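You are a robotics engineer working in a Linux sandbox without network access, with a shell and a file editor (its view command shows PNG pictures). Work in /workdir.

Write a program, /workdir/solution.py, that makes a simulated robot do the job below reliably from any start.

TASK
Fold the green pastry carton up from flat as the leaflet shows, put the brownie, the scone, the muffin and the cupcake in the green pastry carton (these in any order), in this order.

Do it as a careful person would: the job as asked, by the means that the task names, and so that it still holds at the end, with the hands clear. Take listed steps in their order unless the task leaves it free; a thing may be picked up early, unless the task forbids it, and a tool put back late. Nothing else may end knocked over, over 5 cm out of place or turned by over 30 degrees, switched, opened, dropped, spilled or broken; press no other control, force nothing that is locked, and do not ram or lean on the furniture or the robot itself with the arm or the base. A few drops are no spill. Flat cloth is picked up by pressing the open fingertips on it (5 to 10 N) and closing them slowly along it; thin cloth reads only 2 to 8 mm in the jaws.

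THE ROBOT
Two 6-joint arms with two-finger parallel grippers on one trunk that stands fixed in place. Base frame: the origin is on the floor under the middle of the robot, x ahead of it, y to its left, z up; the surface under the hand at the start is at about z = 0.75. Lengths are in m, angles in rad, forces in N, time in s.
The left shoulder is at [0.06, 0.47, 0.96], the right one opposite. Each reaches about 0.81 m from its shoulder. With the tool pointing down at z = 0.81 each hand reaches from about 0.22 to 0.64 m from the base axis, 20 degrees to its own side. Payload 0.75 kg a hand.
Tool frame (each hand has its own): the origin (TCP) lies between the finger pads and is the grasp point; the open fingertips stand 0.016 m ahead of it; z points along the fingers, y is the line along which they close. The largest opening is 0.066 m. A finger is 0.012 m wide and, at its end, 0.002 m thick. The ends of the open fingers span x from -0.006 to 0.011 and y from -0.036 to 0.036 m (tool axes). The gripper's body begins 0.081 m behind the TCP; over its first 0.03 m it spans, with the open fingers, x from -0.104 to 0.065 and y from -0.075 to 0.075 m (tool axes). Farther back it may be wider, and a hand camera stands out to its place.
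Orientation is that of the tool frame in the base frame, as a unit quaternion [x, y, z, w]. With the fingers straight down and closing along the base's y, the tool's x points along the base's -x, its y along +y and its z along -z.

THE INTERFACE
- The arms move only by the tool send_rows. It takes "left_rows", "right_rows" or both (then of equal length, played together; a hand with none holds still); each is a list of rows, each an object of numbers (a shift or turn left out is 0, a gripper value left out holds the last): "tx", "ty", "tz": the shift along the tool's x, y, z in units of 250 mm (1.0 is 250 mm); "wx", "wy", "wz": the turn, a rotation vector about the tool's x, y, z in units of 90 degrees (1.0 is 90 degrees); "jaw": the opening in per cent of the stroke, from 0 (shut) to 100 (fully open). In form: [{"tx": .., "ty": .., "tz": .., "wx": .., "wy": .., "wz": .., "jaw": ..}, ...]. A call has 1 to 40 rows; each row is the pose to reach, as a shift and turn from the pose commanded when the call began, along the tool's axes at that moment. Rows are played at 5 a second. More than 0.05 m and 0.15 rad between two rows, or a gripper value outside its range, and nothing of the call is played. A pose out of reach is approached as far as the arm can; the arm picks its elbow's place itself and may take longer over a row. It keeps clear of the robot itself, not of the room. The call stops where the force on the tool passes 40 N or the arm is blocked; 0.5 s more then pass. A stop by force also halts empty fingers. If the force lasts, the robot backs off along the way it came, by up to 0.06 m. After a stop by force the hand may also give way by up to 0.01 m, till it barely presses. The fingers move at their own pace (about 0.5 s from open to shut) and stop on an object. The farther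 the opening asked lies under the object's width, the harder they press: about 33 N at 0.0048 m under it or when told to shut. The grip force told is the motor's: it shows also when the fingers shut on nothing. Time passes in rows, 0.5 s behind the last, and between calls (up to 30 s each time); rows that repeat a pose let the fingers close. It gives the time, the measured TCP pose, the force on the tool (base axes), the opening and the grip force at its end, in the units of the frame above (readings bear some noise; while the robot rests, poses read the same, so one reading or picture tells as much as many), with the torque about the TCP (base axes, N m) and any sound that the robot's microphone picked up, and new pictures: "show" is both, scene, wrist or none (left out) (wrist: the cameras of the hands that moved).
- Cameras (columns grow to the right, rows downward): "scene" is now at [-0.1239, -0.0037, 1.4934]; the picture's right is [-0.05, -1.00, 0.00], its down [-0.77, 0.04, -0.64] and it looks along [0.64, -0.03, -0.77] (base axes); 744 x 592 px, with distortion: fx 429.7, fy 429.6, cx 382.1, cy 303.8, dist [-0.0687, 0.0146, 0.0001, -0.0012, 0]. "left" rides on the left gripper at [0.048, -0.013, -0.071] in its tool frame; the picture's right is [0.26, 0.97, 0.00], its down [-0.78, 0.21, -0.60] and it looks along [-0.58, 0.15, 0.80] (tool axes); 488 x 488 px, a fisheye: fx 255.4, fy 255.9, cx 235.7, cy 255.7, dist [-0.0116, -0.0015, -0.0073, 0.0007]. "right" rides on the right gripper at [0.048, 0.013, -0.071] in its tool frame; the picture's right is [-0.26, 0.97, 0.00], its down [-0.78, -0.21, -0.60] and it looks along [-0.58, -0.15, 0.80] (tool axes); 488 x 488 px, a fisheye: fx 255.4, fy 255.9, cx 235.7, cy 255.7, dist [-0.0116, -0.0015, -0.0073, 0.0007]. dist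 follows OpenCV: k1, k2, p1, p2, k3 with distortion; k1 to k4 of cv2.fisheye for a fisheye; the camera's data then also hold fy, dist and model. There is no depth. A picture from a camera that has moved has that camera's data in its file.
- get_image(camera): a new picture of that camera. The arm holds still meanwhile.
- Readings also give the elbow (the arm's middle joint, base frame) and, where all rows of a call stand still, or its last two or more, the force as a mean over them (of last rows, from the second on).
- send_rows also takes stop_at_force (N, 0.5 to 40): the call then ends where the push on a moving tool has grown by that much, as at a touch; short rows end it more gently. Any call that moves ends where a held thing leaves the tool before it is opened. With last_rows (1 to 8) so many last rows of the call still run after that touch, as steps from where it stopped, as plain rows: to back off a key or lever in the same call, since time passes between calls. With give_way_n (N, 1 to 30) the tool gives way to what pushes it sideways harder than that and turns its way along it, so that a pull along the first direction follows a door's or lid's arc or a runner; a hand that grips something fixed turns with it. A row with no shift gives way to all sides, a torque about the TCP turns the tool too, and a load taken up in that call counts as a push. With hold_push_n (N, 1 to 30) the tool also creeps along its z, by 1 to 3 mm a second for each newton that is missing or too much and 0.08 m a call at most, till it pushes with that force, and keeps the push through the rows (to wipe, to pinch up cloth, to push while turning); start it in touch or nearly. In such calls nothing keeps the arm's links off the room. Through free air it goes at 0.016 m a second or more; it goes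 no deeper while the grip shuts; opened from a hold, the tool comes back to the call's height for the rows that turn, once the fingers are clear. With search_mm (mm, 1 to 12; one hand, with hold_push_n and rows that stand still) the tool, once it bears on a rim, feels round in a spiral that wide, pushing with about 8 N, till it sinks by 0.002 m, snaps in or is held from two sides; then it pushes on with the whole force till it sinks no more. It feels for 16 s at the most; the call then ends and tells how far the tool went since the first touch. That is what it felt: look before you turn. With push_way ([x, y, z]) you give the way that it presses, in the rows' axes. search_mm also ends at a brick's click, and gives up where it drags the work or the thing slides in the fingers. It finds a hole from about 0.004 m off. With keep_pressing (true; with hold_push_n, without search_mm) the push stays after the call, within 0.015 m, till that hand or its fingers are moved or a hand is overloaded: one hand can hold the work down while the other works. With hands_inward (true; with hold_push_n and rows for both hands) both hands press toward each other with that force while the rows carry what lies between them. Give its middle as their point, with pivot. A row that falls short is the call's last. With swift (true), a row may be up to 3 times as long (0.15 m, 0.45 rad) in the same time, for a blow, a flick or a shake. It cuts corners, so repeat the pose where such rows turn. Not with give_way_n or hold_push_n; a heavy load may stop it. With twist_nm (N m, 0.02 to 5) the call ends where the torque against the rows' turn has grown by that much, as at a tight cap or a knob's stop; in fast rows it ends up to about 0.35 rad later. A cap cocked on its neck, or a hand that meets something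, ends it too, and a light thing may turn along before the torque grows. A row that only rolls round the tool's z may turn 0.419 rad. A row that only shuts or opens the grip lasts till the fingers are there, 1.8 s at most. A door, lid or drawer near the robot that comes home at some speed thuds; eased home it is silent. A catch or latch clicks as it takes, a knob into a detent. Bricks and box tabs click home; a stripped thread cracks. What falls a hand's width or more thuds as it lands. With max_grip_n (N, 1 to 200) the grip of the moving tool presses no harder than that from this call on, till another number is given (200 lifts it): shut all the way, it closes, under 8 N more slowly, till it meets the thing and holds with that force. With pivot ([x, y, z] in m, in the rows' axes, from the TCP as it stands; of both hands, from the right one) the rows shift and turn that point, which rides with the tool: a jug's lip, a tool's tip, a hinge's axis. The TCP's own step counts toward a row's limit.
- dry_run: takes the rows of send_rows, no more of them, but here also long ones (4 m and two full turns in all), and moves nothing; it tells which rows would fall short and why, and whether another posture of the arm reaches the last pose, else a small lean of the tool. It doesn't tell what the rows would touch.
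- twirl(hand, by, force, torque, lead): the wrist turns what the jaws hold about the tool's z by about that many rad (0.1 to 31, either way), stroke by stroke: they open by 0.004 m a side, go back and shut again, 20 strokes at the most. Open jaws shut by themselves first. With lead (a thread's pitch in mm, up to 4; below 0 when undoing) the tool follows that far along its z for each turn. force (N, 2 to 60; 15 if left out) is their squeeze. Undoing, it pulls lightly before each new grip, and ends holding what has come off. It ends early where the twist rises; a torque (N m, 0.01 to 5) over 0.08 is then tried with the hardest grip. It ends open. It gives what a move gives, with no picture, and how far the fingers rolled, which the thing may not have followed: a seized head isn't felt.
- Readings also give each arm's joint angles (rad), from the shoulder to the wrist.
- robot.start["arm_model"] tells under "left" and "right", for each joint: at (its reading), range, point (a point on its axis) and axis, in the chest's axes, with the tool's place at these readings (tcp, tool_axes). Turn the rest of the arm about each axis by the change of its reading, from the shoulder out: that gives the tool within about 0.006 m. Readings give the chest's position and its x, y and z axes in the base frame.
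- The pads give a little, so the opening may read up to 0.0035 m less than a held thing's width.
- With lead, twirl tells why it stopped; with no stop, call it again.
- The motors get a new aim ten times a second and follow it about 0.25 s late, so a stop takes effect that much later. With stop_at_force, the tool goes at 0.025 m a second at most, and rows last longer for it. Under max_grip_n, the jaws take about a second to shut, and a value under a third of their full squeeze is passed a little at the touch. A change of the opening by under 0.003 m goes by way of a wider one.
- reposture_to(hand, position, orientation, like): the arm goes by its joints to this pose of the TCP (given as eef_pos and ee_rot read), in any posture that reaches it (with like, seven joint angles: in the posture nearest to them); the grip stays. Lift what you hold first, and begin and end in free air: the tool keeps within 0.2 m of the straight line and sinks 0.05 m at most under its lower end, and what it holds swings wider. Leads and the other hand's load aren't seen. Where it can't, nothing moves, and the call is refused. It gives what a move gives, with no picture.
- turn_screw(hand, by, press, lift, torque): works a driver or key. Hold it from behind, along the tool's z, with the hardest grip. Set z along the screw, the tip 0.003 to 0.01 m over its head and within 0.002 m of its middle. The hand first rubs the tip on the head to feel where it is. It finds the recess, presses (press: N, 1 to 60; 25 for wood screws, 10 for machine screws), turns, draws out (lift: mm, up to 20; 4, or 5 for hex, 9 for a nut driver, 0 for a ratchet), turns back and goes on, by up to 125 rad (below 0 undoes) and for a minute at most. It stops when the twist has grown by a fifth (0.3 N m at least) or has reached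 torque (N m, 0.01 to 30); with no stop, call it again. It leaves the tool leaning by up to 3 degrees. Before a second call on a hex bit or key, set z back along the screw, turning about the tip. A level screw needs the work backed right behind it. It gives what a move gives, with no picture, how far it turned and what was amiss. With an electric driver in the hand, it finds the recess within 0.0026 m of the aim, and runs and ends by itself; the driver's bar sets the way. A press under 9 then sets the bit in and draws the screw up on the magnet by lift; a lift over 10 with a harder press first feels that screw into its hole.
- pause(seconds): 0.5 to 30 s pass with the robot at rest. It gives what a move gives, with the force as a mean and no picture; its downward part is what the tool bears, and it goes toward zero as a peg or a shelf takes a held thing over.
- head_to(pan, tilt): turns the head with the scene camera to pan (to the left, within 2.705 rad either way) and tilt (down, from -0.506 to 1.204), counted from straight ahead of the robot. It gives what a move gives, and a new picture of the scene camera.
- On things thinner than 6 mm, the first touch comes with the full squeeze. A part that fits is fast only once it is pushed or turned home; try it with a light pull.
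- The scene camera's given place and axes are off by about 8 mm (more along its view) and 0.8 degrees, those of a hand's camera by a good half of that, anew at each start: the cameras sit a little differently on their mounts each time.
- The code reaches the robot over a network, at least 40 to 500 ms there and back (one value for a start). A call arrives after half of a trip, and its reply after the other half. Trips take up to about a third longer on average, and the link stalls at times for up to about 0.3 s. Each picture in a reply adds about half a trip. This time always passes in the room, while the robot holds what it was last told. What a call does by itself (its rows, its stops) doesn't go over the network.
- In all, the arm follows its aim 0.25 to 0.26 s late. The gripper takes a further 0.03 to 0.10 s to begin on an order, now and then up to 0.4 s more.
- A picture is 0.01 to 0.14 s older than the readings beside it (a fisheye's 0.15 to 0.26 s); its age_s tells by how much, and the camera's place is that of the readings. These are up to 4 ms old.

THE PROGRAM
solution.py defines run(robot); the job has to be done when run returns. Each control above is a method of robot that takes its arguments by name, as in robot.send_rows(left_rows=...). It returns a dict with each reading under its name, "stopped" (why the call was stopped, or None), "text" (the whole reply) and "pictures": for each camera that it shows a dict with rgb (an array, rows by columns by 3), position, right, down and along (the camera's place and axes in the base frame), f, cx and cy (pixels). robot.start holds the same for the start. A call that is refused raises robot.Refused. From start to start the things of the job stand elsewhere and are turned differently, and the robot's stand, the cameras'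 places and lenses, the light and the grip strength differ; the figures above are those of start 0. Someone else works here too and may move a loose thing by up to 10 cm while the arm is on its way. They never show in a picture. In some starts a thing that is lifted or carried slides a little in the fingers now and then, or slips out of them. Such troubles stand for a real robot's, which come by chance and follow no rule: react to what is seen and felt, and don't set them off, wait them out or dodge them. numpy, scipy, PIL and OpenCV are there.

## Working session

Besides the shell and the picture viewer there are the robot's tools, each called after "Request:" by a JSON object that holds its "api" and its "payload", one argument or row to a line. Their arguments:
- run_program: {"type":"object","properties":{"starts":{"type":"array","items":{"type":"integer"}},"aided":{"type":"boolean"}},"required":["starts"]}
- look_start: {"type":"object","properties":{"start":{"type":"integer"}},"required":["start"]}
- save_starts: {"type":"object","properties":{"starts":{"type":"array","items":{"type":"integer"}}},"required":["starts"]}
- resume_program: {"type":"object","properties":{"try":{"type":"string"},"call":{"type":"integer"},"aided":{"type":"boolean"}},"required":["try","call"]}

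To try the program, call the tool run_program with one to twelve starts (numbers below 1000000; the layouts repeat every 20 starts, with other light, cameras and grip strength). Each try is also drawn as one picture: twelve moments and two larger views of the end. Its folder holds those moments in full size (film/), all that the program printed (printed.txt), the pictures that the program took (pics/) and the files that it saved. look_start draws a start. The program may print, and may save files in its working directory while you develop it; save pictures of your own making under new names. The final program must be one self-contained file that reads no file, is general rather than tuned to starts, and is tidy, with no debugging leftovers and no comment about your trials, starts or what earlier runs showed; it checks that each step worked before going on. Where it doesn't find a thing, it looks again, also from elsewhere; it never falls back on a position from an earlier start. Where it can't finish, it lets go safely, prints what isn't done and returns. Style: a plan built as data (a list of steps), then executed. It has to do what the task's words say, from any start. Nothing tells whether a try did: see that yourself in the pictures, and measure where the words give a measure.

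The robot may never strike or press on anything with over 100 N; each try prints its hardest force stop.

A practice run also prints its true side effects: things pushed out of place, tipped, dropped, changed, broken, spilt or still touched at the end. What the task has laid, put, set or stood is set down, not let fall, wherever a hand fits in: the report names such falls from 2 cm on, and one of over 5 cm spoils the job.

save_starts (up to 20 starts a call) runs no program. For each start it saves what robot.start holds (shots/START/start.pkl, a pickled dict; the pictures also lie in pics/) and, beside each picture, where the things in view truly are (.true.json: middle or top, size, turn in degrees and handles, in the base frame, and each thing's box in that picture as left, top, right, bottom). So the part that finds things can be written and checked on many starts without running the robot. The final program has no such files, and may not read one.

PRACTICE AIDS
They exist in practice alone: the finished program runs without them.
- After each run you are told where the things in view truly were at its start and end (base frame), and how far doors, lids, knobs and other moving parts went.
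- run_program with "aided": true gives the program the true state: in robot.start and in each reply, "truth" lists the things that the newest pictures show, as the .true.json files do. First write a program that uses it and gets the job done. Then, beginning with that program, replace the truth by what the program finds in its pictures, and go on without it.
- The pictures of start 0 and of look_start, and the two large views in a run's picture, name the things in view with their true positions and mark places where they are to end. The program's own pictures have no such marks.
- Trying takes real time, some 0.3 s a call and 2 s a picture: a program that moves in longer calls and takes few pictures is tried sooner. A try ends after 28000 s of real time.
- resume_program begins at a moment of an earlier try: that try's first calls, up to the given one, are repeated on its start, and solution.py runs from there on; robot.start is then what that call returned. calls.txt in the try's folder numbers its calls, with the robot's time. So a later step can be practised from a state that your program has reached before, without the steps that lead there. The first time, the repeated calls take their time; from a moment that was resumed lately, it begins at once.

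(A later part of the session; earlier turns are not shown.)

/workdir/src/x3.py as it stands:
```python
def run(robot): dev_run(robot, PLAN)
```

```bash
cd /workdir; cat src/dev.py; cat build.sh res.sh x3.py s.sh g.sh; cat src/a_core.py src/b_arm.py
```

```text
# ---- development aids
import builtins, pickle, time, traceback, os
np.set_printoptions(suppress=True, linewidth=200, precision=1)
LOG = open('log.txt', 'w'); FINE = open('fine.txt', 'w')
def log(*a): builtins.print(*a, file=LOG, flush=True); fine(*a)
def fine(*a): builtins.print(*a, file=FINE, flush=True)
def things(r): return {x['name'].replace('green pastry ', ''): x for x in (r.get('truth') or [])}
def true_name(key):
    fb = {1: 'back', -1: 'front'}; lr = {1: 'left', -1: 'right'}
    if key[0] == 'wall': return 'carton %s wall' % fb[key[1]]
    if key[0] == 'ear': return 'carton %s %s ear' % (lr[key[2]], fb[key[1]])
    return 'carton %s %s' % (lr[key[1]], {'outer': 'outer wall', 'top': 'wall top', 'inner': 'inner wall'}[key[0]])
def true_frame(T):
    c = T.get('carton')
    if c is None: return None
    P, Q = [vec(0, 0)], [np.array(c['centre'][:2]) * 1e3]; yaws = [wrap(c['yaw'] + 90, 180)]
    for key, p in ((('wall', 1), (61, 0)), (('wall', -1), (-61, 0)), (('outer', 1), (0, 100.8)), (('outer', -1), (0, -100.8))):
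        t = T.get(true_name(key))
        if t: P.append(vec(*p)); Q.append(np.array(t['pivot'][:2]) * 1e3); yaws.append(wrap(atan2(t['axis'][1], t['axis'][0]) + 90 * (key[0] == 'wall'), 180))
    P, Q = np.array(P), np.array(Q)
    f = least_squares(lambda x: np.r_[((P @ turn(UP, x[2])[:2, :2].T + x[:2] - Q) / 0.3).ravel(), (np.array(yaws[:2]) - x[2]) / 0.3], [*Q[0], yaws[0]])
    return Frame(*f.x)
def show_angles(a):
    g = lambda *k: '/'.join('?' if a.get(x) is None else '%.0f' % a[x] for x in k)
    return 'W %s L e%s o%s R e%s o%s' % (g(('wall', 1), ('wall', -1)), *[s for sv in (1, -1) for s in (g(('ear', 1, sv), ('ear', -1, sv)), g(('outer', sv), ('top', sv), ('inner', sv)))])
class Spy:
    """wraps the robot: counts calls, logs"""
    def __init__(s, robot):
        s.robot = robot; s.start = robot.start; s.Refused = robot.Refused; s.calls = 0; s.last = robot.start; s.truth = things(robot.start); s.fresh = s.truth; s.t0 = time.time(); s.job = None; s.map = None
    def angles(s, T=None):
        T = s.fresh if T is None else T
        return {k: T[true_name(k)]['now'] for k in PANELS if true_name(k) in T}
    def frame(s):
        f = true_frame(s.fresh)
        if f is None or s.map is None: return f
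        t0, c0 = s.map
        return Frame(*c0.to_base(t0.from_base(f.origin))[:2], f.yaw + c0.yaw - t0.yaw)
    def __getattr__(s, name):
        def call(**k):
            s.calls += 1
            try: r = getattr(s.robot, name)(**k)
            except s.Refused as e: log('REFUSED', name, str(e)[:300]); raise
            if 'time_s' in r: s.last = r
            s.fresh = things(r); s.truth.update(s.fresh)
            extra = [l for l in r['text'].split('\n') if not (l.startswith(('left_', 'right_', 'time_s', 'chest', 'head', 'truth', 'stops so far')) or 'joints allow' in l)]
            if extra: (log if 'heard' in str(extra) or 'reach' in str(extra) else fine)('  TEXT #%d' % s.calls, [e[:160] for e in extra])
            j = s.job
            side = 'right' if 'right_rows' in k else 'left'
            if j and j.carton and name == 'send_rows':
                arm = j.arms[side]; old = arm.reply; arm.reply = r
                p, R = arm.pose(j.carton); w = arm.width; f = s.frame()
                d = '' if f is None else 'c%.0f,%.0f,%.0f' % (*j.carton.from_base(f.origin)[:2], f.yaw - j.carton.yaw)
                fine('   #%d n%d t%.0f' % (s.calls, len(k[side + '_rows']), r['time_s']), p - R[:, 1] * w / 2, p + R[:, 1] * w / 2, 'w%.1f g%.0f F%s' % (w, r[side + '_gripper_force'], ','.join('%.0f' % x for x in arm.force)), show_angles(s.angles()), d)
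                arm.reply = old
            return r
        return call
def brief(stroke):
    if isinstance(stroke, Lever): return 'Lever(%.0f,%.0f az%.0f gap%.0f a%.0f r%.0f f%s p%.0f)' % (*stroke.hinge, stroke.azimuth, stroke.gap, stroke.angle, stroke.roll_to, stroke.fold_to and round(stroke.fold_to), stroke.pitch)
    if hasattr(stroke, 'target'): return '%s(%.0f,%.0f,%.0f %s)' % (type(stroke).__name__, stroke.target.x, stroke.target.y, stroke.target.yaw, getattr(stroke, 'su', ''))
    return type(stroke).__name__
_perform = Job.perform
def perform(job, stroke):
    log(' #%d t%.0f' % (job.robot.calls, job.robot.last['time_s']), brief(stroke), 'slack %.0f' % job.slack(stroke))
    job.last_stroke = brief(stroke)
    return _perform(job, stroke)
_init = Halt.__init__
def halt_init(self, *a): _init(self, *a); log('  HALT', str(a[0])[:60])
Halt.__init__ = halt_init
Job.perform = perform
def save_state(job, tag, **more):
    spy = job.robot
    state = dict(calls=spy.calls, carton=(job.carton.x, job.carton.y, job.carton.yaw), angles=dict(job.angles), room=(job.room.back, job.room.left, job.room.right, job.room.near), latched=set(job.latched),
                 arms={k: {n: getattr(a, n) for n in ('offsets', 'tip', 'mount', 'bias', 'drift', 'aim', 'jaw', 'command')} for k, a in job.arms.items()},
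                 map=spy.map and [(f.x, f.y, f.yaw) for f in spy.map], truth=spy.fresh, known=dict(spy.truth), stroke=getattr(job, 'last_stroke', None), **more)
    pickle.dump(state, open('%s_%04d.pkl' % (tag, spy.calls), 'wb'))
def aided_measure(job, picture, su, sv):
    spy = job.robot; before = dict(carton=(job.carton.x, job.carton.y, job.carton.yaw), angles=dict(job.angles))
    f = spy.frame()
    if f is not None: job.carton = f
    job.angles.update(spy.angles())
    log('    at %.0f,%.0f,%.0f' % (job.carton.x, job.carton.y, job.carton.yaw), show_angles(spy.angles()), 'tip%.1f' % job.arm.tip[2])
    save_state(job, 'look', picture=picture, joints=job.arm.joints, side=(su, sv), before=before)
Job.measure = aided_measure
def dev_run(robot, steps, job=None):
    spy = job.robot if job else Spy(robot)
    job = spy.job = job or Job(spy)
    for step in steps:
        log('==', step.text, '#%d t%.0f real %.0f' % (spy.calls, spy.last['time_s'], time.time() - spy.t0))
        try: step.carry_out(job)
        except (Unfinished, Halt) as e: log('FAILED', repr(e)); break
        except Exception: log(traceback.format_exc()); break
        if isinstance(step, Survey):
            f = true_frame(spy.fresh)
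            if f: spy.map = (f, job.carton)
            log('  cal', job.arm.offsets / DEG, job.arm.mount[:3], 'carton %.1f %.1f %.1f' % (job.carton.x, job.carton.y, job.carton.yaw), f and 'true %.1f %.1f %.1f' % (f.x, f.y, f.yaw), 'room %.0f %.0f %.0f %.0f' % (job.room.back, job.room.left, job.room.right, job.room.near))
    log('end #%d t%.0f real %.0f' % (spy.calls, spy.last['time_s'], time.time() - spy.t0))
def resumed(robot):
    import base64
    s = pickle.loads(base64.b64decode(STATE)); spy = Spy(robot); spy.calls = s['calls']; job = spy.job = Job(spy)
    spy.truth.update(s['known']); spy.fresh = s['truth']
    spy.map = s['map'] and tuple(Frame(*f) for f in s['map'])
    job.carton, job.angles, job.room, job.latched, job.viewed = Frame(*s['carton']), s['angles'], Room(*s['room']), s['latched'], s.get('side')
    for k, a in s['arms'].items():
        for n, v in a.items(): setattr(job.arms[k], n, v)
    return job
def go_on(robot, steps): dev_run(robot, steps, resumed(robot))
cd /workdir/src; sh ../b.sh $(ls [a-p]_*.py) dev.py "$@"
# res.sh 047_start0 35 "python body using job"  -> solution.py that goes on from look_0035.pkl
python3 - "$@" <<'P'
import sys,pickle,base64,glob
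run,call,body=sys.argv[1],int(sys.argv[2]),sys.argv[3]
s=pickle.load(open(glob.glob('/workdir/runs/%s/*_%04d.pkl'%(run,call))[0],'rb'))
for k in ('picture','before'): s.pop(k,None)
open('/workdir/src/xr.py','w').write("STATE=%r\n%s\n"%(base64.b64encode(pickle.dumps(s)).decode(),body))
P
sh /workdir/build.sh xr.py
# compact summary of a run's log: s.sh 047_start2 [first line]
python3 - "$@" <<'P'
import sys,re
L=open('/workdir/runs/%s/log.txt'%sys.argv[1]).read().split('\n'); step=''; out=[]; cur=''
for l in L[int(sys.argv[2]) if len(sys.argv)>2 else 0:]:
    if l.startswith('=='):
        step=l; out.append(l); continue
    m=re.match(r'\s+at (\S+) W (\S+) L e(\S+) o(\S+) R e(\S+) o(\S+)(.*)',l)
    if m:
        c,w,le,lo,re_,ro,rest=m.groups()
        t=('W%s e%s %s'%(w,le,re_) if 'back wall' in step or 'front wall' in step else 'W%s e%s o%s'%((w,le,lo) if 'left' in step else (w,re_,ro)))
        out[-1]+=' -> %s %s%s'%(c,t.replace('-0','0'),rest if '-t' in sys.argv else ''); continue
    if l.startswith(('  HALT','  TEXT')): out[-1]+=' ['+re.sub(r'left hand: out of reach, approached as far as the arm can: |stopped in |\(left hand\): the |stops so far.*?N','',l.strip())[:70]+']'; continue
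    l=re.sub(r' t\d+','',l).replace('Lever','').replace(' fNone','').replace(' p0','').replace('slack ','s')
    out.append(re.sub(r' az-?\d+','',l))
print('\n'.join(out))
P
# g.sh run from to [w|L|R] : fine log, only calls in touch, shortened
sh /workdir/f.sh $1 $2 $3 220 | grep -v "^ at\|TEXT.*stops so far" | sed -E 's/ t[0-9]+ / /' | case ${4:-w} in w) sed -E 's/ L e([^ ]+) o[^ ]+ R e([^ ]+) o[^ ]+/ e\1 \2/';; L) sed -E 's/ L e/ e/; s/ R e[^ ]+ o[^ ]+//';; R) sed -E 's/ L e[^ ]+ o[^ ]+ R e/ e/';; esac | cut -c1-150
"""Folds the flat pastry carton and packs the four pastries into it.

Lengths are in mm and angles in degrees, except for joint angles (rad).
"""
import math
import re
from collections import namedtuple
from dataclasses import dataclass, replace

import cv2
import numpy as np
from scipy.optimize import least_squares
from scipy.spatial.transform import Rotation

# ---------------------------------------------------------------- geometry

DEG = math.pi / 180
TABLE = 750.0
EX, EY, UP = np.eye(3)
DOWN = np.diag([-1.0, 1.0, -1.0])


def sin(angle):
    return math.sin(angle * DEG)


def cos(angle):
    return math.cos(angle * DEG)


def atan2(y, x):
    return math.atan2(y, x) / DEG


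def vec(*values):
    return np.array(values, float)


def heading(angle):
    return vec(cos(angle), sin(angle), 0)


def wrap(angle, period=360):
    return (angle + period / 2) % period - period / 2


def spin(vector):
    """Rotation matrix of a rotation vector (rad)."""
    return cv2.Rodrigues(np.asarray(vector, float))[0]


def spin_of(matrix):
    return Rotation.from_matrix(matrix).as_rotvec()


def turn(axis, angle):
    return spin(np.asarray(axis, float) * (angle * DEG))


class Frame:
    """A frame that lies on the table: x, y and its turn about the vertical."""

    def __init__(self, x=0.0, y=0.0, yaw=0.0):
        self.x, self.y, self.yaw = float(x), float(y), float(yaw)
        self.origin = vec(x, y, TABLE)
        self.axes = turn(UP, yaw)

    def to_base(self, points):
        return np.asarray(points, float) @ self.axes.T + self.origin

    def from_base(self, points):
        return (np.asarray(points, float) - self.origin) @ self.axes

    def moved(self, u=0.0, v=0.0, yaw=0.0):
        return Frame(*self.to_base(vec(u, v, 0))[:2], self.yaw + yaw)


class View:
    """A picture with its lens and the place of its camera."""

    def __init__(self, picture, place=None, axes=None):
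        self.picture = picture
        self.rgb = picture["rgb"]
        self.fisheye = picture["model"] == "fisheye"
        self.focus = vec(picture["f"], picture["fy"])
        self.middle = vec(picture["cx"], picture["cy"])
        self.dist = np.asarray(picture["dist"], float)
        self.place = np.asarray(picture["position"], float) * 1000 if place is None else place
        if axes is None:
            told = np.array([picture[name] for name in ("right", "down", "along")], float).T
            axes = Rotation.from_matrix(told).as_matrix()
        self.axes = axes

    def shifted(self, change):
        """The same picture, its camera moved (mm) and turned (rad) by six numbers."""
        return View(self.picture, self.place + change[:3], spin(change[3:]) @ self.axes)

    def project(self, points):
        x, y, z = np.moveaxis((np.asarray(points, float) - self.place) @ self.axes, -1, 0)
        k = self.dist
        if self.fisheye:
            radius = np.hypot(x, y) + 1e-9
            angle = np.arctan2(radius, z)
            s = np.minimum(angle * angle, 2.0)
            scale = angle * (1 + s * (k[0] + s * (k[1] + s * (k[2] + s * k[3])))) / radius
            x, y = x * scale, y * scale
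        else:
            z = np.maximum(z, 1.0)
            a, b = x / z, y / z
            s = a * a + b * b
            scale = 1 + s * (k[0] + s * (k[1] + s * k[4]))
            x = a * scale + 2 * k[2] * a * b + k[3] * (s + 2 * a * a)
            y = b * scale + 2 * k[3] * a * b + k[2] * (s + 2 * b * b)
        return np.stack([x, y], -1) * self.focus + self.middle

    def shows(self, pixels, border=4):
        height, width = self.rgb.shape[:2]
        inside = ((pixels >= border) & (pixels < vec(width, height) - 1 - border)).all(-1)
        if self.fisheye:
            inside &= np.linalg.norm(pixels - self.middle, axis=-1) < 1.06 * self.focus[0]
        return inside


def sample(image, pixels):
    """Values of an image at an array of pixel positions."""
    flat = np.asarray(pixels, np.float32).reshape(-1, 2)
    padded = np.zeros((len(flat) // 1024 + 1, 1024, 2), np.float32)
    padded.reshape(-1, 2)[:len(flat)] = flat
    values = cv2.remap(image, padded, None, cv2.INTER_LINEAR, borderMode=cv2.BORDER_REPLICATE)
    return values.reshape((-1,) + image.shape[2:])[:len(flat)].reshape(pixels.shape[:-1] + image.shape[2:])


# -------------------------------------------------------------- kinematics

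SIDE = {"left": 1, "right": -1}
UPPER_ARM, KINK, FOREARM, HAND = math.hypot(60, 300), math.atan2(60, 300), 300.0, 200.0
FLANGE_TO_TOOL = turn(EY, -90) @ DOWN
TIP = vec(3, 0, 16)
STROKE = 66.0


def shoulder(side):
    return vec(60, 470 * SIDE[side], 960)


def chain(side, q):
    """TCP, tool axes, and a point on each joint's axis with its direction."""
    a = spin(UP * q[0])
    b = a @ spin(EY * q[1])
    c = b @ spin(EY * (q[2] - math.pi / 2))
    d = c @ spin(EX * q[3])
    e = d @ spin(EY * q[4])
    f = e @ spin(EX * q[5])
    root = shoulder(side)
    elbow = root + b @ vec(60, 0, 300)
    wrist = elbow + c[:, 0] * FOREARM
    return (wrist + f[:, 0] * HAND, f @ FLANGE_TO_TOOL, np.array([root, root, elbow, wrist, wrist, wrist]),
            np.array([UP, a[:, 1], a[:, 1], c[:, 0], d[:, 1], e[:, 0]]))


def solve(side, tcp, axes):
    """Joint angles for a pose of the TCP, or None where the arm cannot take it."""
    w = tcp - HAND * axes[:, 2] - shoulder(side)
    span = np.linalg.norm(w)
    if not 100 < span < UPPER_ARM + FOREARM - 1:
        return None
    q1 = math.atan2(w[1], w[0])
    q2 = (math.atan2(math.hypot(w[0], w[1]), w[2]) - KINK
          - math.acos((UPPER_ARM ** 2 + span ** 2 - FOREARM ** 2) / (2 * UPPER_ARM * span)))
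    q3 = math.pi + KINK - math.acos((UPPER_ARM ** 2 + FOREARM ** 2 - span ** 2) / (2 * UPPER_ARM * FOREARM))
    m = (spin(UP * q1) @ spin(EY * (q2 + q3 - math.pi / 2))).T @ axes @ FLANGE_TO_TOOL.T
    q = vec(q1, q2, q3, math.atan2(m[1, 0], -m[2, 0]), math.acos(np.clip(m[0, 0], -1, 1)), math.atan2(m[0, 1], m[0, 2]))
    return q if q[1] < 1.2 and q[2] > 0.3 and 0.15 < q[4] < 2.18 and max(abs(q[3]), abs(q[5])) < 3.03 else None


def between(start, end, step, step_turn):
    """Evenly spaced poses from just after start up to end."""
    swing = spin_of(start[1].T @ end[1])
    count = max(1, math.ceil(max(np.linalg.norm(end[0] - start[0]) / step, np.linalg.norm(swing) / step_turn)))
    return [(start[0] + (end[0] - start[0]) * k, start[1] @ spin(swing * k)) for k in np.arange(1, count + 1) / count]


# --------------------------------------------------------------------- arm

Way = namedtuple("Way", "place axes gap push at", defaults=(None, 0.0, None))
Way.__doc__ = "Point midway between the fingertips, tool axes, opening, and a downward push (N) at a point."


class Halt(Exception):
    """A move ended early or could not be made."""


class Arm:
    """Moves the true fingertips, allowing for joint offsets, joint friction and joint softness."""

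    SLACK = vec(5.5, 9.5, 7.5, 2.5, 2.0, 4.0) * 1e-3
    STIFFNESS = vec(55, 240, 227, 10.4, 40, 11) * 1e3

    def __init__(self, robot, side):
        self.robot, self.side, self.reply = robot, side, robot.start
        self.offsets, self.mount, self.tip = np.zeros(6), np.zeros(6), TIP.copy()
        self.bias, self.drift = np.zeros(6), np.zeros(6)
        self.heard = ""
        self.resume()

    def resume(self):
        """Goes on from where the arm stands, as the robot does after a stop."""
        self.aim, self.jaw = self.joints, None
        self.command = (np.asarray(self.reply[self.side + "_eef_pos"], float) * 1000,
                        Rotation.from_quat(self.reply[self.side + "_ee_rot"]).as_matrix())
        self.drift = np.zeros(6)

    @property
    def joints(self):
        q, mirror = self.reply[self.side + "_joint angles"], -SIDE[self.side]
        return vec(mirror * q[0], q[1], q[3], mirror * q[4], q[5], mirror * q[6])

    @property
    def width(self):
        return self.reply[self.side + "_width"] * 1000

    @property
    def squeeze(self):
        return self.reply[self.side + "_gripper_force"]

    @property
    def force(self):
        return np.asarray(self.reply[self.side + "_contact_force"], float)

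    def pose(self, frame, joints=None):
        """Fingertips and tool axes in a frame, as read or at the given joint readings."""
        tcp, axes = chain(self.side, (self.joints if joints is None else joints) + self.offsets)[:2]
        return frame.from_base(tcp + axes @ self.tip), frame.axes.T @ axes

    def lower_finger(self, frame):
        """The lower of the two fingertips, and the direction from it to the other."""
        place, axes = self.pose(frame)
        across = axes[:, 1] * (1 if axes[2, 1] >= 0 else -1)
        return place - across * self.width / 2, across

    def touches(self, frame, height):
        """Corrects the fingers' length, now that the lower one is known to stand at a height."""
        error = self.lower_finger(frame)[0][2] - height
        if abs(error) < 6:
            self.tip[2] = np.clip(self.tip[2] + 0.7 * error, TIP[2] - 6, TIP[2] + 6)

    def goal(self, frame):
        return self.pose(frame, self.aim)

    def joints_for(self, frame, way):
        axes = frame.axes @ way.axes
        q = solve(self.side, frame.to_base(way.place) - axes @ self.tip, axes)
        return None if q is None else q - self.offsets

    def view(self, picture, joints, offsets=None, mount=None):
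        """A picture of the hand's camera, placed by the calibrated arm."""
        offsets = self.offsets if offsets is None else offsets
        mount = self.mount if mount is None else mount
        told = View(picture)
        read_tcp, read_axes = chain(self.side, joints)[:2]
        tcp, axes = chain(self.side, joints + offsets)[:2]
        seat = read_axes.T @ (told.place - read_tcp) + mount[:3]
        return View(picture, tcp + axes @ seat, axes @ spin(mount[3:]) @ read_axes.T @ told.axes)

    def _commands(self, frame, ways):
        """The poses to command so that the arm goes through the ways and presses as they ask."""
        aim, drift, commands = self.aim, self.drift, []
        for way in ways:
            q = self.joints_for(frame, way)
            if q is None:
                raise Halt("out of reach")
            drift, aim = np.clip(drift + (q - aim) / 0.002, -1, 1), q
            share = 1 - 0.55 * min(1, abs(way.push) / 12)
            q = q - self.bias + drift * self.SLACK * vec(1, share, share, 1, 1, 1)
            if way.push:
                points, axes = chain(self.side, aim + self.offsets)[2:]
                at = frame.to_base(way.place if way.at is None else way.at)
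                q = q - way.push * np.cross(axes, at - points)[:, 2] / self.STIFFNESS
            commands.append(chain(self.side, q)[:2])
        return commands, aim, drift

    def _row(self, pose, gap):
        place, axes = self.command
        values = [*axes.T @ (pose[0] - place) / 250, *spin_of(axes.T @ pose[1]) / (math.pi / 2)]
        row = dict(zip(("tx", "ty", "tz", "wx", "wy", "wz"), map(float, values)))
        if gap is not None:
            jaw = float(np.clip(gap / STROKE * 100, 0, 100))
            jaw = 0.0 if jaw < 4.9 else jaw
            if self.jaw is None or abs(jaw - self.jaw) >= 4.9:
                self.jaw = jaw
            row["jaw"] = self.jaw
        return row

    def follow(self, frame, ways, grip=None, show=None, swift=False, **options):
        """Plays the ways, one row each. Raises Halt where the robot stops."""
        commands, aim, drift = self._commands(frame, ways)
        scale = 3 if swift else 1
        steps, last = [], self.command
        for index, (pose, way) in enumerate(zip(commands, ways)):
            steps += [(part, way.gap, index) for part in between(last, pose, 46 * scale, 0.14 * scale)]
            last = pose
        if grip is not None:
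            options["max_grip_n"] = grip
        if swift:
            options["swift"] = True
        for first in range(0, len(steps), 40):
            part = steps[first:first + 40]
            if show and first + 40 >= len(steps):
                options["show"] = show
            options[self.side + "_rows"] = [self._row(pose, gap) for pose, gap, _ in part]
            try:
                self.reply = self.robot.send_rows(**options)
            except self.robot.Refused as refusal:
                raise Halt(str(refusal))
            text = self.reply["text"]
            self.heard += " ".join(re.findall(r"heard: (.*)", text)) + " "
            stop = self.reply["stopped"] or "".join(re.findall(r"out of reach.*", text))
            if stop:
                self.resume()
                row = re.search(r"row (\d+)", stop)
                done = part[min(int(row.group(1)), len(part)) - 1][2] if row else 0
                if "left the tool" in stop and all(way.push < 5 for way in ways):
                    return self.follow(frame, ways[done:], grip, show, swift)
                raise Halt(stop)
            self.command = part[-1][0]
        self.aim, self.drift = aim, drift

    def move(self, frame, place, axes=None, gap=None, step=35, hold=0, learn=True, **options):
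        """Goes in a straight line, and learns how far off the joints come to rest."""
        start = self.goal(frame)
        poses = between(start, (np.asarray(place, float), start[1] if axes is None else axes), step, 0.13)
        self.follow(frame, [Way(*pose, gap) for pose in poses + poses[-1:] * hold], **options)
        if learn:
            self.learn()

    def hurry(self, frame, way, hold=0, **options):
        """Goes swiftly through free air, slowing toward the end, by way of the wrist's own range of turn."""
        start, end = self.aim, self.joints_for(frame, way)
        if end is None:
            raise Halt("out of reach")
        first = self.goal(frame)[0]
        count = 2 + math.ceil(max(np.linalg.norm(way.place - first) / 70, np.abs(end - start).max() / 0.36))
        ways = []
        for k in np.sin(np.arange(1, count + 1) / count * math.pi / 2):
            axes = self.pose(frame, start + (end - start) * k)[1]
            ways.append(Way(first + (way.place - first) * k, axes, way.gap))
        self.follow(frame, ways + ways[-1:] * hold, swift=True, **options)
        self.learn()

    def learn(self):
        self.bias = self.bias + 0.6 * (self.joints - self.aim)

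    def reposture(self, frame, way):
        """Goes by the joints, which also makes the commanded pose known exactly."""
        q = self.joints_for(frame, way)
        if q is None:
            raise Halt("out of reach")
        tcp, axes = chain(self.side, q)[:2]
        mirror = -SIDE[self.side]
        like = [mirror * q[0], q[1], 0.0, q[2], mirror * q[3], q[4], mirror * q[5]]
        try:
            self.reply = self.robot.reposture_to(
                hand=self.side, position=list(map(float, tcp / 1000)), like=list(map(float, like)),
                orientation=list(map(float, Rotation.from_matrix(axes).as_quat())))
        except self.robot.Refused as refusal:
            raise Halt(str(refusal))
        self.resume()
        if self.reply["stopped"]:
            raise Halt(self.reply["stopped"])
        self.aim, self.command, self.bias = q, (tcp, axes), np.zeros(6)
cat: x3.py: No such file or directory
```

```bash
cd /workdir; cat src/c_carton.py src/d_vision.py src/e_room.py; cat src/x3.py b.sh
```

```text
# ------------------------------------------------------------ carton model
# Carton frame: u toward the back wall, v toward the left end, z up from the table.

CARD = 1.5
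WALL_HINGE, EAR_HINGE, OUTER_HINGE = 61.0, 98.5, 100.8
WALL, OUTER, TOP, INNER = 42.2, 42.2, 4.6, 40.7
BACK, FRONT, LEFT, RIGHT = 1, -1, 1, -1

# A panel's outline runs counter-clockwise, as (along its hinge, away from it).
# Each side of it is a fold, a plain edge, or a cut edge that shows the card's tan flutes.
Panel = namedtuple("Panel", "parent origin along out outline sides")


def trapezium(root, tip, length):
    return [(-root, 0), (root, 0), (tip, length), (-tip, length)]


def carton_panels():
    panels = {}
    for su in (BACK, FRONT):
        panels["wall", su] = Panel(None, vec(su * WALL_HINGE, 0, CARD / 2), -su * EY, su * EX,
                                   trapezium(EAR_HINGE, EAR_HINGE, WALL - 0.5), "ffcf")
        for sv in (LEFT, RIGHT):
            way = -su * sv
            outline = [(-way * h, s) for h, s in ((2.2, 0), (41, 0), (38, 33.5), (24.5, 57.2), (6.8, 57.2), (1.8, 53))]
            panels["ear", su, sv] = Panel(
                ("wall", su), vec(way * EAR_HINGE, 0, 0), -way * EY, way * EX,
                outline if way < 0 else [outline[1], outline[0]] + outline[:1:-1], "fccccc")
    for sv in (LEFT, RIGHT):
        panels["outer", sv] = Panel(None, vec(0, sv * OUTER_HINGE, CARD / 2), sv * EX, sv * EY,
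                                    trapezium(61.7, 61.7, OUTER), "fpfp")
        panels["top", sv] = Panel(("outer", sv), vec(0, OUTER, 0), EX, EY, trapezium(59, 59, TOP), "fpfp")
        panels["inner", sv] = Panel(("top", sv), vec(0, TOP, 0), EX, EY, trapezium(59, 56, INNER), "fpcp")
    return panels


PANELS = carton_panels()
HINGE = {name: index for index, name in enumerate(PANELS)}
SLOTS = [[(su * a, sv * b) for a, b in ((19.5, 94.1), (19.5, 98.2), (45.2, 98.2), (45.2, 94.1))][::su * sv]
         for su in (1, -1) for sv in (1, -1)]


def panel_poses(angles):
    """Origin and axes (along, out, inner side) of each panel, for an array of sets of hinge angles."""
    angles = np.atleast_2d(angles) * DEG
    poses = {None: (np.zeros((len(angles), 3)), np.broadcast_to(np.eye(3), (len(angles), 3, 3)))}
    for (name, panel), angle in zip(PANELS.items(), angles.T):
        origin, axes = poses[panel.parent]
        c, s = np.cos(angle)[:, None], np.sin(angle)[:, None]
        own = np.stack([panel.along + 0 * c, c * panel.out + s * UP, c * UP - s * panel.out], -1)
        poses[name] = origin + axes @ panel.origin, axes @ own
    return poses



def panel_corners(angles):
    """The corners of all panels at one set of hinge angles."""
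    poses = panel_poses(angles)
    return np.concatenate([poses[name][0] + np.array(panel.outline) @ poses[name][1][0, :, :2].T
                           for name, panel in PANELS.items()])

# ------------------------------------------------------------ carton vision

FINGER_ZONES = [np.array([(0, 208), (165, 176), (142, 255), (88, 400), (60, 488), (0, 488)]),
                np.array([(306, 214), (328, 214), (488, 300), (488, 488), (340, 488), (330, 400), (306, 290)])]


class Cues:
    """What a picture tells about the card: how green each pixel is, how like a thin tan line, and how bright."""

    def __init__(self, picture, side=None):
        red, green, blue = np.moveaxis(cv2.GaussianBlur(picture["rgb"].astype(np.float32), (0, 0), 0.6), -1, 0)
        light = (red + green + blue) / 3
        self.green = (green - (red + blue) / 2) / (0.6 * light + 40)
        warmth = cv2.GaussianBlur((red - (green + blue) / 2) / (0.6 * light + 40) + 0.5 * np.log(red + 20), (0, 0), 0.55)
        self.tan = cv2.morphologyEx(warmth, cv2.MORPH_TOPHAT, cv2.getStructuringElement(cv2.MORPH_ELLIPSE, (7, 7)))
        self.light = np.log(light + 12)
        self.all = np.dstack([self.green, self.tan, self.light])
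        clear = np.ones(light.shape, np.uint8)
        if side:
            zones = [zone if side == "left" else zone * (-1, 1) + (471, 0) for zone in FINGER_ZONES]
            cv2.fillPoly(clear, [np.where(zone == 471, 488, zone).astype(np.int32) for zone in zones], 0)
        self.clear = clear.astype(np.float32)

    def hide_front(self, view, front):
        """Leaves out the table nearer than x = front, where the robot's own stand hides it."""
        line = [(x, y, TABLE) for x, way in ((front, 1), (front - 150, -1)) for y in range(-600, 901, 30)[::way]]
        cv2.fillPoly(self.clear, [np.round(view.project(line)).astype(np.int32)], 0)
        return self

    def seen(self, view, pixels):
        return view.shows(pixels) & (sample(self.clear, pixels) > 0.5)


def outline_points(outline, sides, step):
    """Points along an outline's sides, the outward directions there, and the kinds of side."""
    corners = np.array(outline, float)
    points, outward, kinds = [], [], []
    for a, b, kind in zip(corners, np.roll(corners, -1, 0), sides):
        length = np.linalg.norm(b - a)
        count = int(length / step + 0.5) if length > 3.9 else 0
        for k in (np.arange(count) + 0.5) / max(count, 1):
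            points.append([*a + (b - a) * k, 0])
            outward.append([(b - a)[1] / length, (a - b)[0] / length, 0])
            kinds.append(kind)
    return np.array(points), np.array(outward), np.array(kinds)


def blank_edges():
    """Points on the top face of the flat blank, along its rim and round its slots, with outward directions."""
    quarter = [(103.2, 0), (103.2, 98.5), (102, 98.6), (99, 132), (85.5, 155.5), (68, 155.5), (63.2, 151.5),
               (63.2, 143), (59, 143), (56, 188.3), (45, 188.3), (19, 188.3), (0, 188.3)]
    points, outward, kinds = outline_points(quarter, "ccccccccc-c--", 4)
    points, outward = points[kinds == "c"], outward[kinds == "c"]
    parts = [(points * (su, sv, 1), outward * (su, sv, 1)) for su in (1, -1) for sv in (1, -1)]
    parts += [outline_points(slot, "cccc", 2)[:2] for slot in SLOTS]
    return np.concatenate([p for p, _ in parts]) + UP * CARD, np.concatenate([n for _, n in parts])


def image_normals(view, points, outward, tangent):
    """Pixels of edge points, and the unit directions across the edges in the picture."""
    pixels = view.project(points)
    along = view.project(points + tangent) - pixels
    across = np.stack([along[..., 1], -along[..., 0]], -1)
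    across /= np.linalg.norm(across, axis=-1, keepdims=True) + 1e-9
    lean = ((view.project(points + outward) - pixels) * across).sum(-1)
    return pixels, across * np.where(lean < 0, -1, 1)[..., None], np.abs(lean)


def peak_offsets(scores, offsets):
    """Where each row of scores peaks, with a slight liking for the middle, and how high."""
    rows = np.arange(len(scores))
    best = np.argmax(scores * (1 - 0.3 * np.abs(offsets) / offsets.max()), 1).clip(1, len(offsets) - 2)
    a, b, c = scores[rows, best - 1], scores[rows, best], scores[rows, best + 1]
    fine = np.clip(0.5 * (a - c) / np.minimum(a - 2 * b + c, -1e-6), -1, 1)
    return offsets[best] + fine * (offsets[1] - offsets[0]), b


def settle(residuals, state, start, spread, tolerance, rounds=3):
    """Robust Gauss-Newton steps, with a prior of the given spread about start."""
    stiffness = np.diag(1 / np.asarray(spread, float) ** 2)
    nudges = np.diag(np.asarray(spread, float) * 1e-4)
    error = residuals(state)
    slopes = np.stack([(residuals(state + nudge) - error) / nudge.sum() for nudge in nudges], 1)
    for _ in range(rounds):
        weight = 1 / (tolerance ** 2 + error ** 2) / 4
        normal = slopes.T @ (slopes * weight[:, None]) + stiffness
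        state = state - np.linalg.solve(normal, slopes.T @ (weight * error) + stiffness @ (state - start))
        error = residuals(state)
    return state, error, np.sqrt(np.diag(np.linalg.inv(normal)))


def table_map(view, image, around, half, cell, height=CARD):
    """The image laid on the table about a frame's origin: rows run along u, columns along v."""
    u, v = np.meshgrid(np.arange(-half[0], half[0] + 1, cell), np.arange(-half[1], half[1] + 1, cell), indexing="ij")
    pixels = view.project(around.to_base(np.dstack([u, v, np.full(u.shape, height)])))
    return sample(image, pixels), pixels


def find_blank(view, cues, around, reach, turns):
    """The frame in which the flat blank best covers what is green, and how well it does (up to 1)."""
    cell, half = 4, 224
    green, pixels = table_map(view, cues.green, around, (half + reach[0], half + reach[1]), cell)
    vote = (np.clip(green / 0.1 - 1.8, -1, 1) * cues.seen(view, pixels)).astype(np.float32)
    rim = np.array([(103, 98), (99, 132), (85, 155), (59, 155), (56, 188)], float)
    rim = np.concatenate([rim, rim[::-1] * (-1, 1), -rim, rim[::-1] * (1, -1)])
    best = (-1, around)
    for yaw in turns:
        shape = np.zeros((2 * half // cell + 1,) * 2, np.uint8)
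        corners = (rim @ turn(UP, yaw)[:2, :2].T + half) / cell
        cv2.fillPoly(shape, [np.round(corners[:, ::-1] * 16).astype(np.int32)], 1, shift=4)
        template = 2 * shape.astype(np.float32) - cv2.dilate(shape, np.ones((9, 9), np.uint8))
        _, score, _, (column, row) = cv2.minMaxLoc(cv2.matchTemplate(vote, template, cv2.TM_CCORR))
        found = around.moved(row * cell - reach[0], column * cell - reach[1], yaw)
        best = max(best, (score / np.abs(template).sum(), found), key=lambda pair: pair[0])
    return best[1], best[0]


def place_camera(view, cues, blank, spread=(30, 0.1), reaches=(14, 10, 6, 4, 2.5, 2)):
    """The view with its camera placed so that the blank's edges fit, and the share of them that do."""
    points, outward = blank_edges()
    points, outward = blank.to_base(points), outward @ blank.axes.T
    shift, fitted = np.zeros(6), 0.0
    for reach in reaches:
        pixels, across, _ = image_normals(view.shifted(shift), points, outward, np.cross(UP, outward))
        offsets = np.arange(-reach - 1, reach + 1.1, 0.5)
        profile = sample(cues.green, pixels[:, None] + across[:, None] * offsets[:, None])
        found, step = peak_offsets(profile[:, :-4] - profile[:, 4:], offsets[2:-2])
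        edges = pixels + across * found[:, None]
        seen = cues.seen(view, edges)
        good = seen & (step > 0.08)
        if good.sum() < 60:
            return view, 0.0
        shift, error, _ = settle(
            lambda x: ((view.shifted(x).project(points[good]) - edges[good]) * across[good]).sum(1),
            shift, np.zeros(6), np.repeat(spread, 3), max(0.4, reach / 5))
        fitted = (np.abs(error) < 1).sum() / max(seen.sum(), 150)
    return view.shifted(shift), fitted


Sighting = namedtuple("Sighting", "picture joints place axes")


def calibrate(arm, sightings, carton):
    """Fits joint offsets, camera mount and the carton's frame to camera poses measured against the carton.

    Where the carton was moved between two pictures, it is given one frame before and one after."""
    def misfit(x, split):
        errors = []
        for index, seen in enumerate(sightings):
            frame = carton.moved(*(x[12:15] if index >= split else x[15:18]))
            view = arm.view(seen.picture, seen.joints, x[:6], x[6:12])
            errors += [(frame.from_base(view.place) - seen.place) / 0.8,
                       spin_of(frame.axes.T @ view.axes @ seen.axes.T) / (0.25 * DEG)]
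        return np.concatenate(errors + [x / spread])

    spread = vec(*vec(0.7, 1, 1.2, 2.5, 2.5, 2.5) * DEG, 3, 3, 3, *[0.4 * DEG] * 3, *[60, 60, 20] * 2)
    start = np.concatenate([arm.offsets, arm.mount, np.zeros(6)])
    fit = least_squares(misfit, start, args=(0,), x_scale=spread, max_nfev=12)
    if fit.cost > 8 * len(sightings) + 15:
        fits = [least_squares(misfit, start, args=(split,), x_scale=spread, max_nfev=12)
                for split in range(1, len(sightings))]
        fit = min([fit] + [other for other in fits if other.cost < fit.cost / 2], key=lambda one: one.cost)
    arm.offsets, arm.mount = fit.x[:6], fit.x[6:12]
    return carton.moved(*fit.x[12:15]), fit


# ---------------------------------------------------------------- the table

def hull(way):
    """Points round the fingers, the gripper's body, its camera and the wrist."""
    half = (STROKE if way.gap is None else way.gap) / 2
    points = [(a * (5 + 0.3 * h), b * (half + 2 + 0.42 * h), -h) for h in (0, 12, 40, 70) for a in (1, -1) for b in (1, -1)]
    for xs, ys, zs in (((-22, 18), (-75, 75), (-97, -121)), ((62,), (-35, 35), (-71, -101)),
                       ((-107,), (-25, 25), (-95, -146)), ((-50, 50), (-50, 50), (-216,))):
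        points += [(x, y, z) for x in xs for y in ys for z in zs]
    return way.place + np.array(points) @ way.axes.T


def wrist_bend(wrists, pointing):
    """Angle between forearm and tool for wrists at places about the shoulder; near zero the wrist loses a freedom."""
    span, level = np.linalg.norm(wrists, axis=1), np.linalg.norm(wrists[:, :2], axis=1)
    slope = (np.arccos(np.clip((FOREARM ** 2 + span ** 2 - UPPER_ARM ** 2) / (2 * FOREARM * span), -1, 1))
             - np.arctan2(wrists[:, 2], level))
    return np.arccos(np.cos(slope) * (wrists[:, :2] @ pointing[:2]) / level - np.sin(slope) * pointing[2]) / DEG


@dataclass
class Room:
    """The free part of the dark work strip: its back edge (x) and the nearest things on either side (y).

    near is how much nearer to the robot the hand reads than it is."""

    back: float
    left: float
    right: float
    near: float = 0.0

    DEPTH, REACH = 270, 597

    def slack(self, frame, ways, shifts, card=(), side="left"):
        """For each shift of the frame, by how much hand and card keep clear of everything and within reach."""
        dx, dy = np.atleast_2d(shifts).T
        x, y, z = (frame.to_base(np.concatenate([hull(way) for way in ways] + list(card))) - UP * TABLE).T
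        margins = [self.left - 4 - y.max() - dy]
        if z.min() < 76:
            margins += [self.back + 16 - x[z < 76].max() - dx,
                        (y + np.interp(z, (14, 20, 60, 76), (0, 15, 15, 200))).min() + dy - self.right]
        if len(card):
            margins.append(min(frame.x - 70, x[z < 8].min() + 30) + dx - (self.back - self.DEPTH))
        for way in ways:
            tip, axes = frame.to_base(way.place), frame.axes @ way.axes
            wrist = tip - axes[:, 2] * (HAND + TIP[2]) - shoulder(side)
            wrist = np.stack([wrist[0] + dx, wrist[1] + dy, wrist[2] + 0 * dx], 1)
            margins += [self.REACH - np.linalg.norm(wrist, axis=1), (wrist_bend(wrist, axes[:, 2]) - 13) * 3]
            if way.place[2] < 100:
                nearest = np.interp(abs(axes[0, 1]), (0, 0.7), (230, 246)) + 120 * max(0, axes[0, 2])
                nearest += 80 * np.clip(axes[0, 0], 0, 0.4)
                margins.append(tip[0] + dx - nearest - self.near)
            if way.place[2] < 20:
                margins.append(tip[0] + dx - abs(axes[0, 1]) * way.gap / 2 - 14 - (self.back - self.DEPTH))
        return np.min(margins, 0)

    def best_shift(self, frame, ways, enough, card=(), side="left"):
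        """The shortest shift of the frame that gives enough slack, or else the most, and that slack."""
        shifts = np.mgrid[-160:161:4, -300:301:4].reshape(2, -1).T
        slack = self.slack(frame, ways, shifts, card, side)
        best = np.argmax(np.minimum(slack, enough) - 0.02 * np.linalg.norm(shifts, axis=1))
        return shifts[best], slack[best]

    def fit_in(self, frame, way, side="left"):
        """A way through free air, shifted as little as it needs to be clear and within reach."""
        shift = self.best_shift(frame, [way], 12, side=side)[0]
        return way._replace(place=way.place + vec(*shift, 0) @ frame.axes)


def find_room(view, cues, blank):
    """Measures the free part of the strip about the blank, in a picture of the scene camera."""
    cell, half = 4, (280, 520)
    values, _ = table_map(view, cues.all, Frame(blank.x, blank.y), half, cell, 0)
    plain, light = np.abs(values[..., 0]) < 0.14, values[..., 2]
    row, column = half[0] // cell, half[1] // cell
    level = np.median(light[row - 10:row + 10, column - 20:column + 20])
    dark = (plain & (light < level - 0.15))[:, column - 110:column + 60].mean(1)
    drop = [dark[k - 3:k].mean() - dark[k:k + 3].mean() for k in range(row + 12, len(dark) - 3)]
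    edge = row + 12 + int(np.argmax(drop))
    band = slice(max(0, edge - 48), edge - 3)
    strip = np.percentile(light[band][plain[band]], 25)
    things = cv2.morphologyEx((plain & (light > (strip + level) / 2 + 0.2))[band].astype(np.uint8), cv2.MORPH_OPEN,
                              np.ones((3, 3), np.uint8)).any(0)
    things[[0, -1]] = True
    left = column + int(np.argmax(things[column:]))
    right = column - int(np.argmax(things[column::-1]))
    return Room(blank.x + (edge - 0.5 - row) * cell, blank.y + (left - 0.5 - column) * cell,
                blank.y + (right + 0.5 - column) * cell)

def run(robot): dev_run(robot, PLAN)
cd /workdir/src && cat "$@" > ../solution.py && cd .. && python3 -c "import ast;ast.parse(open('solution.py').read())"
```

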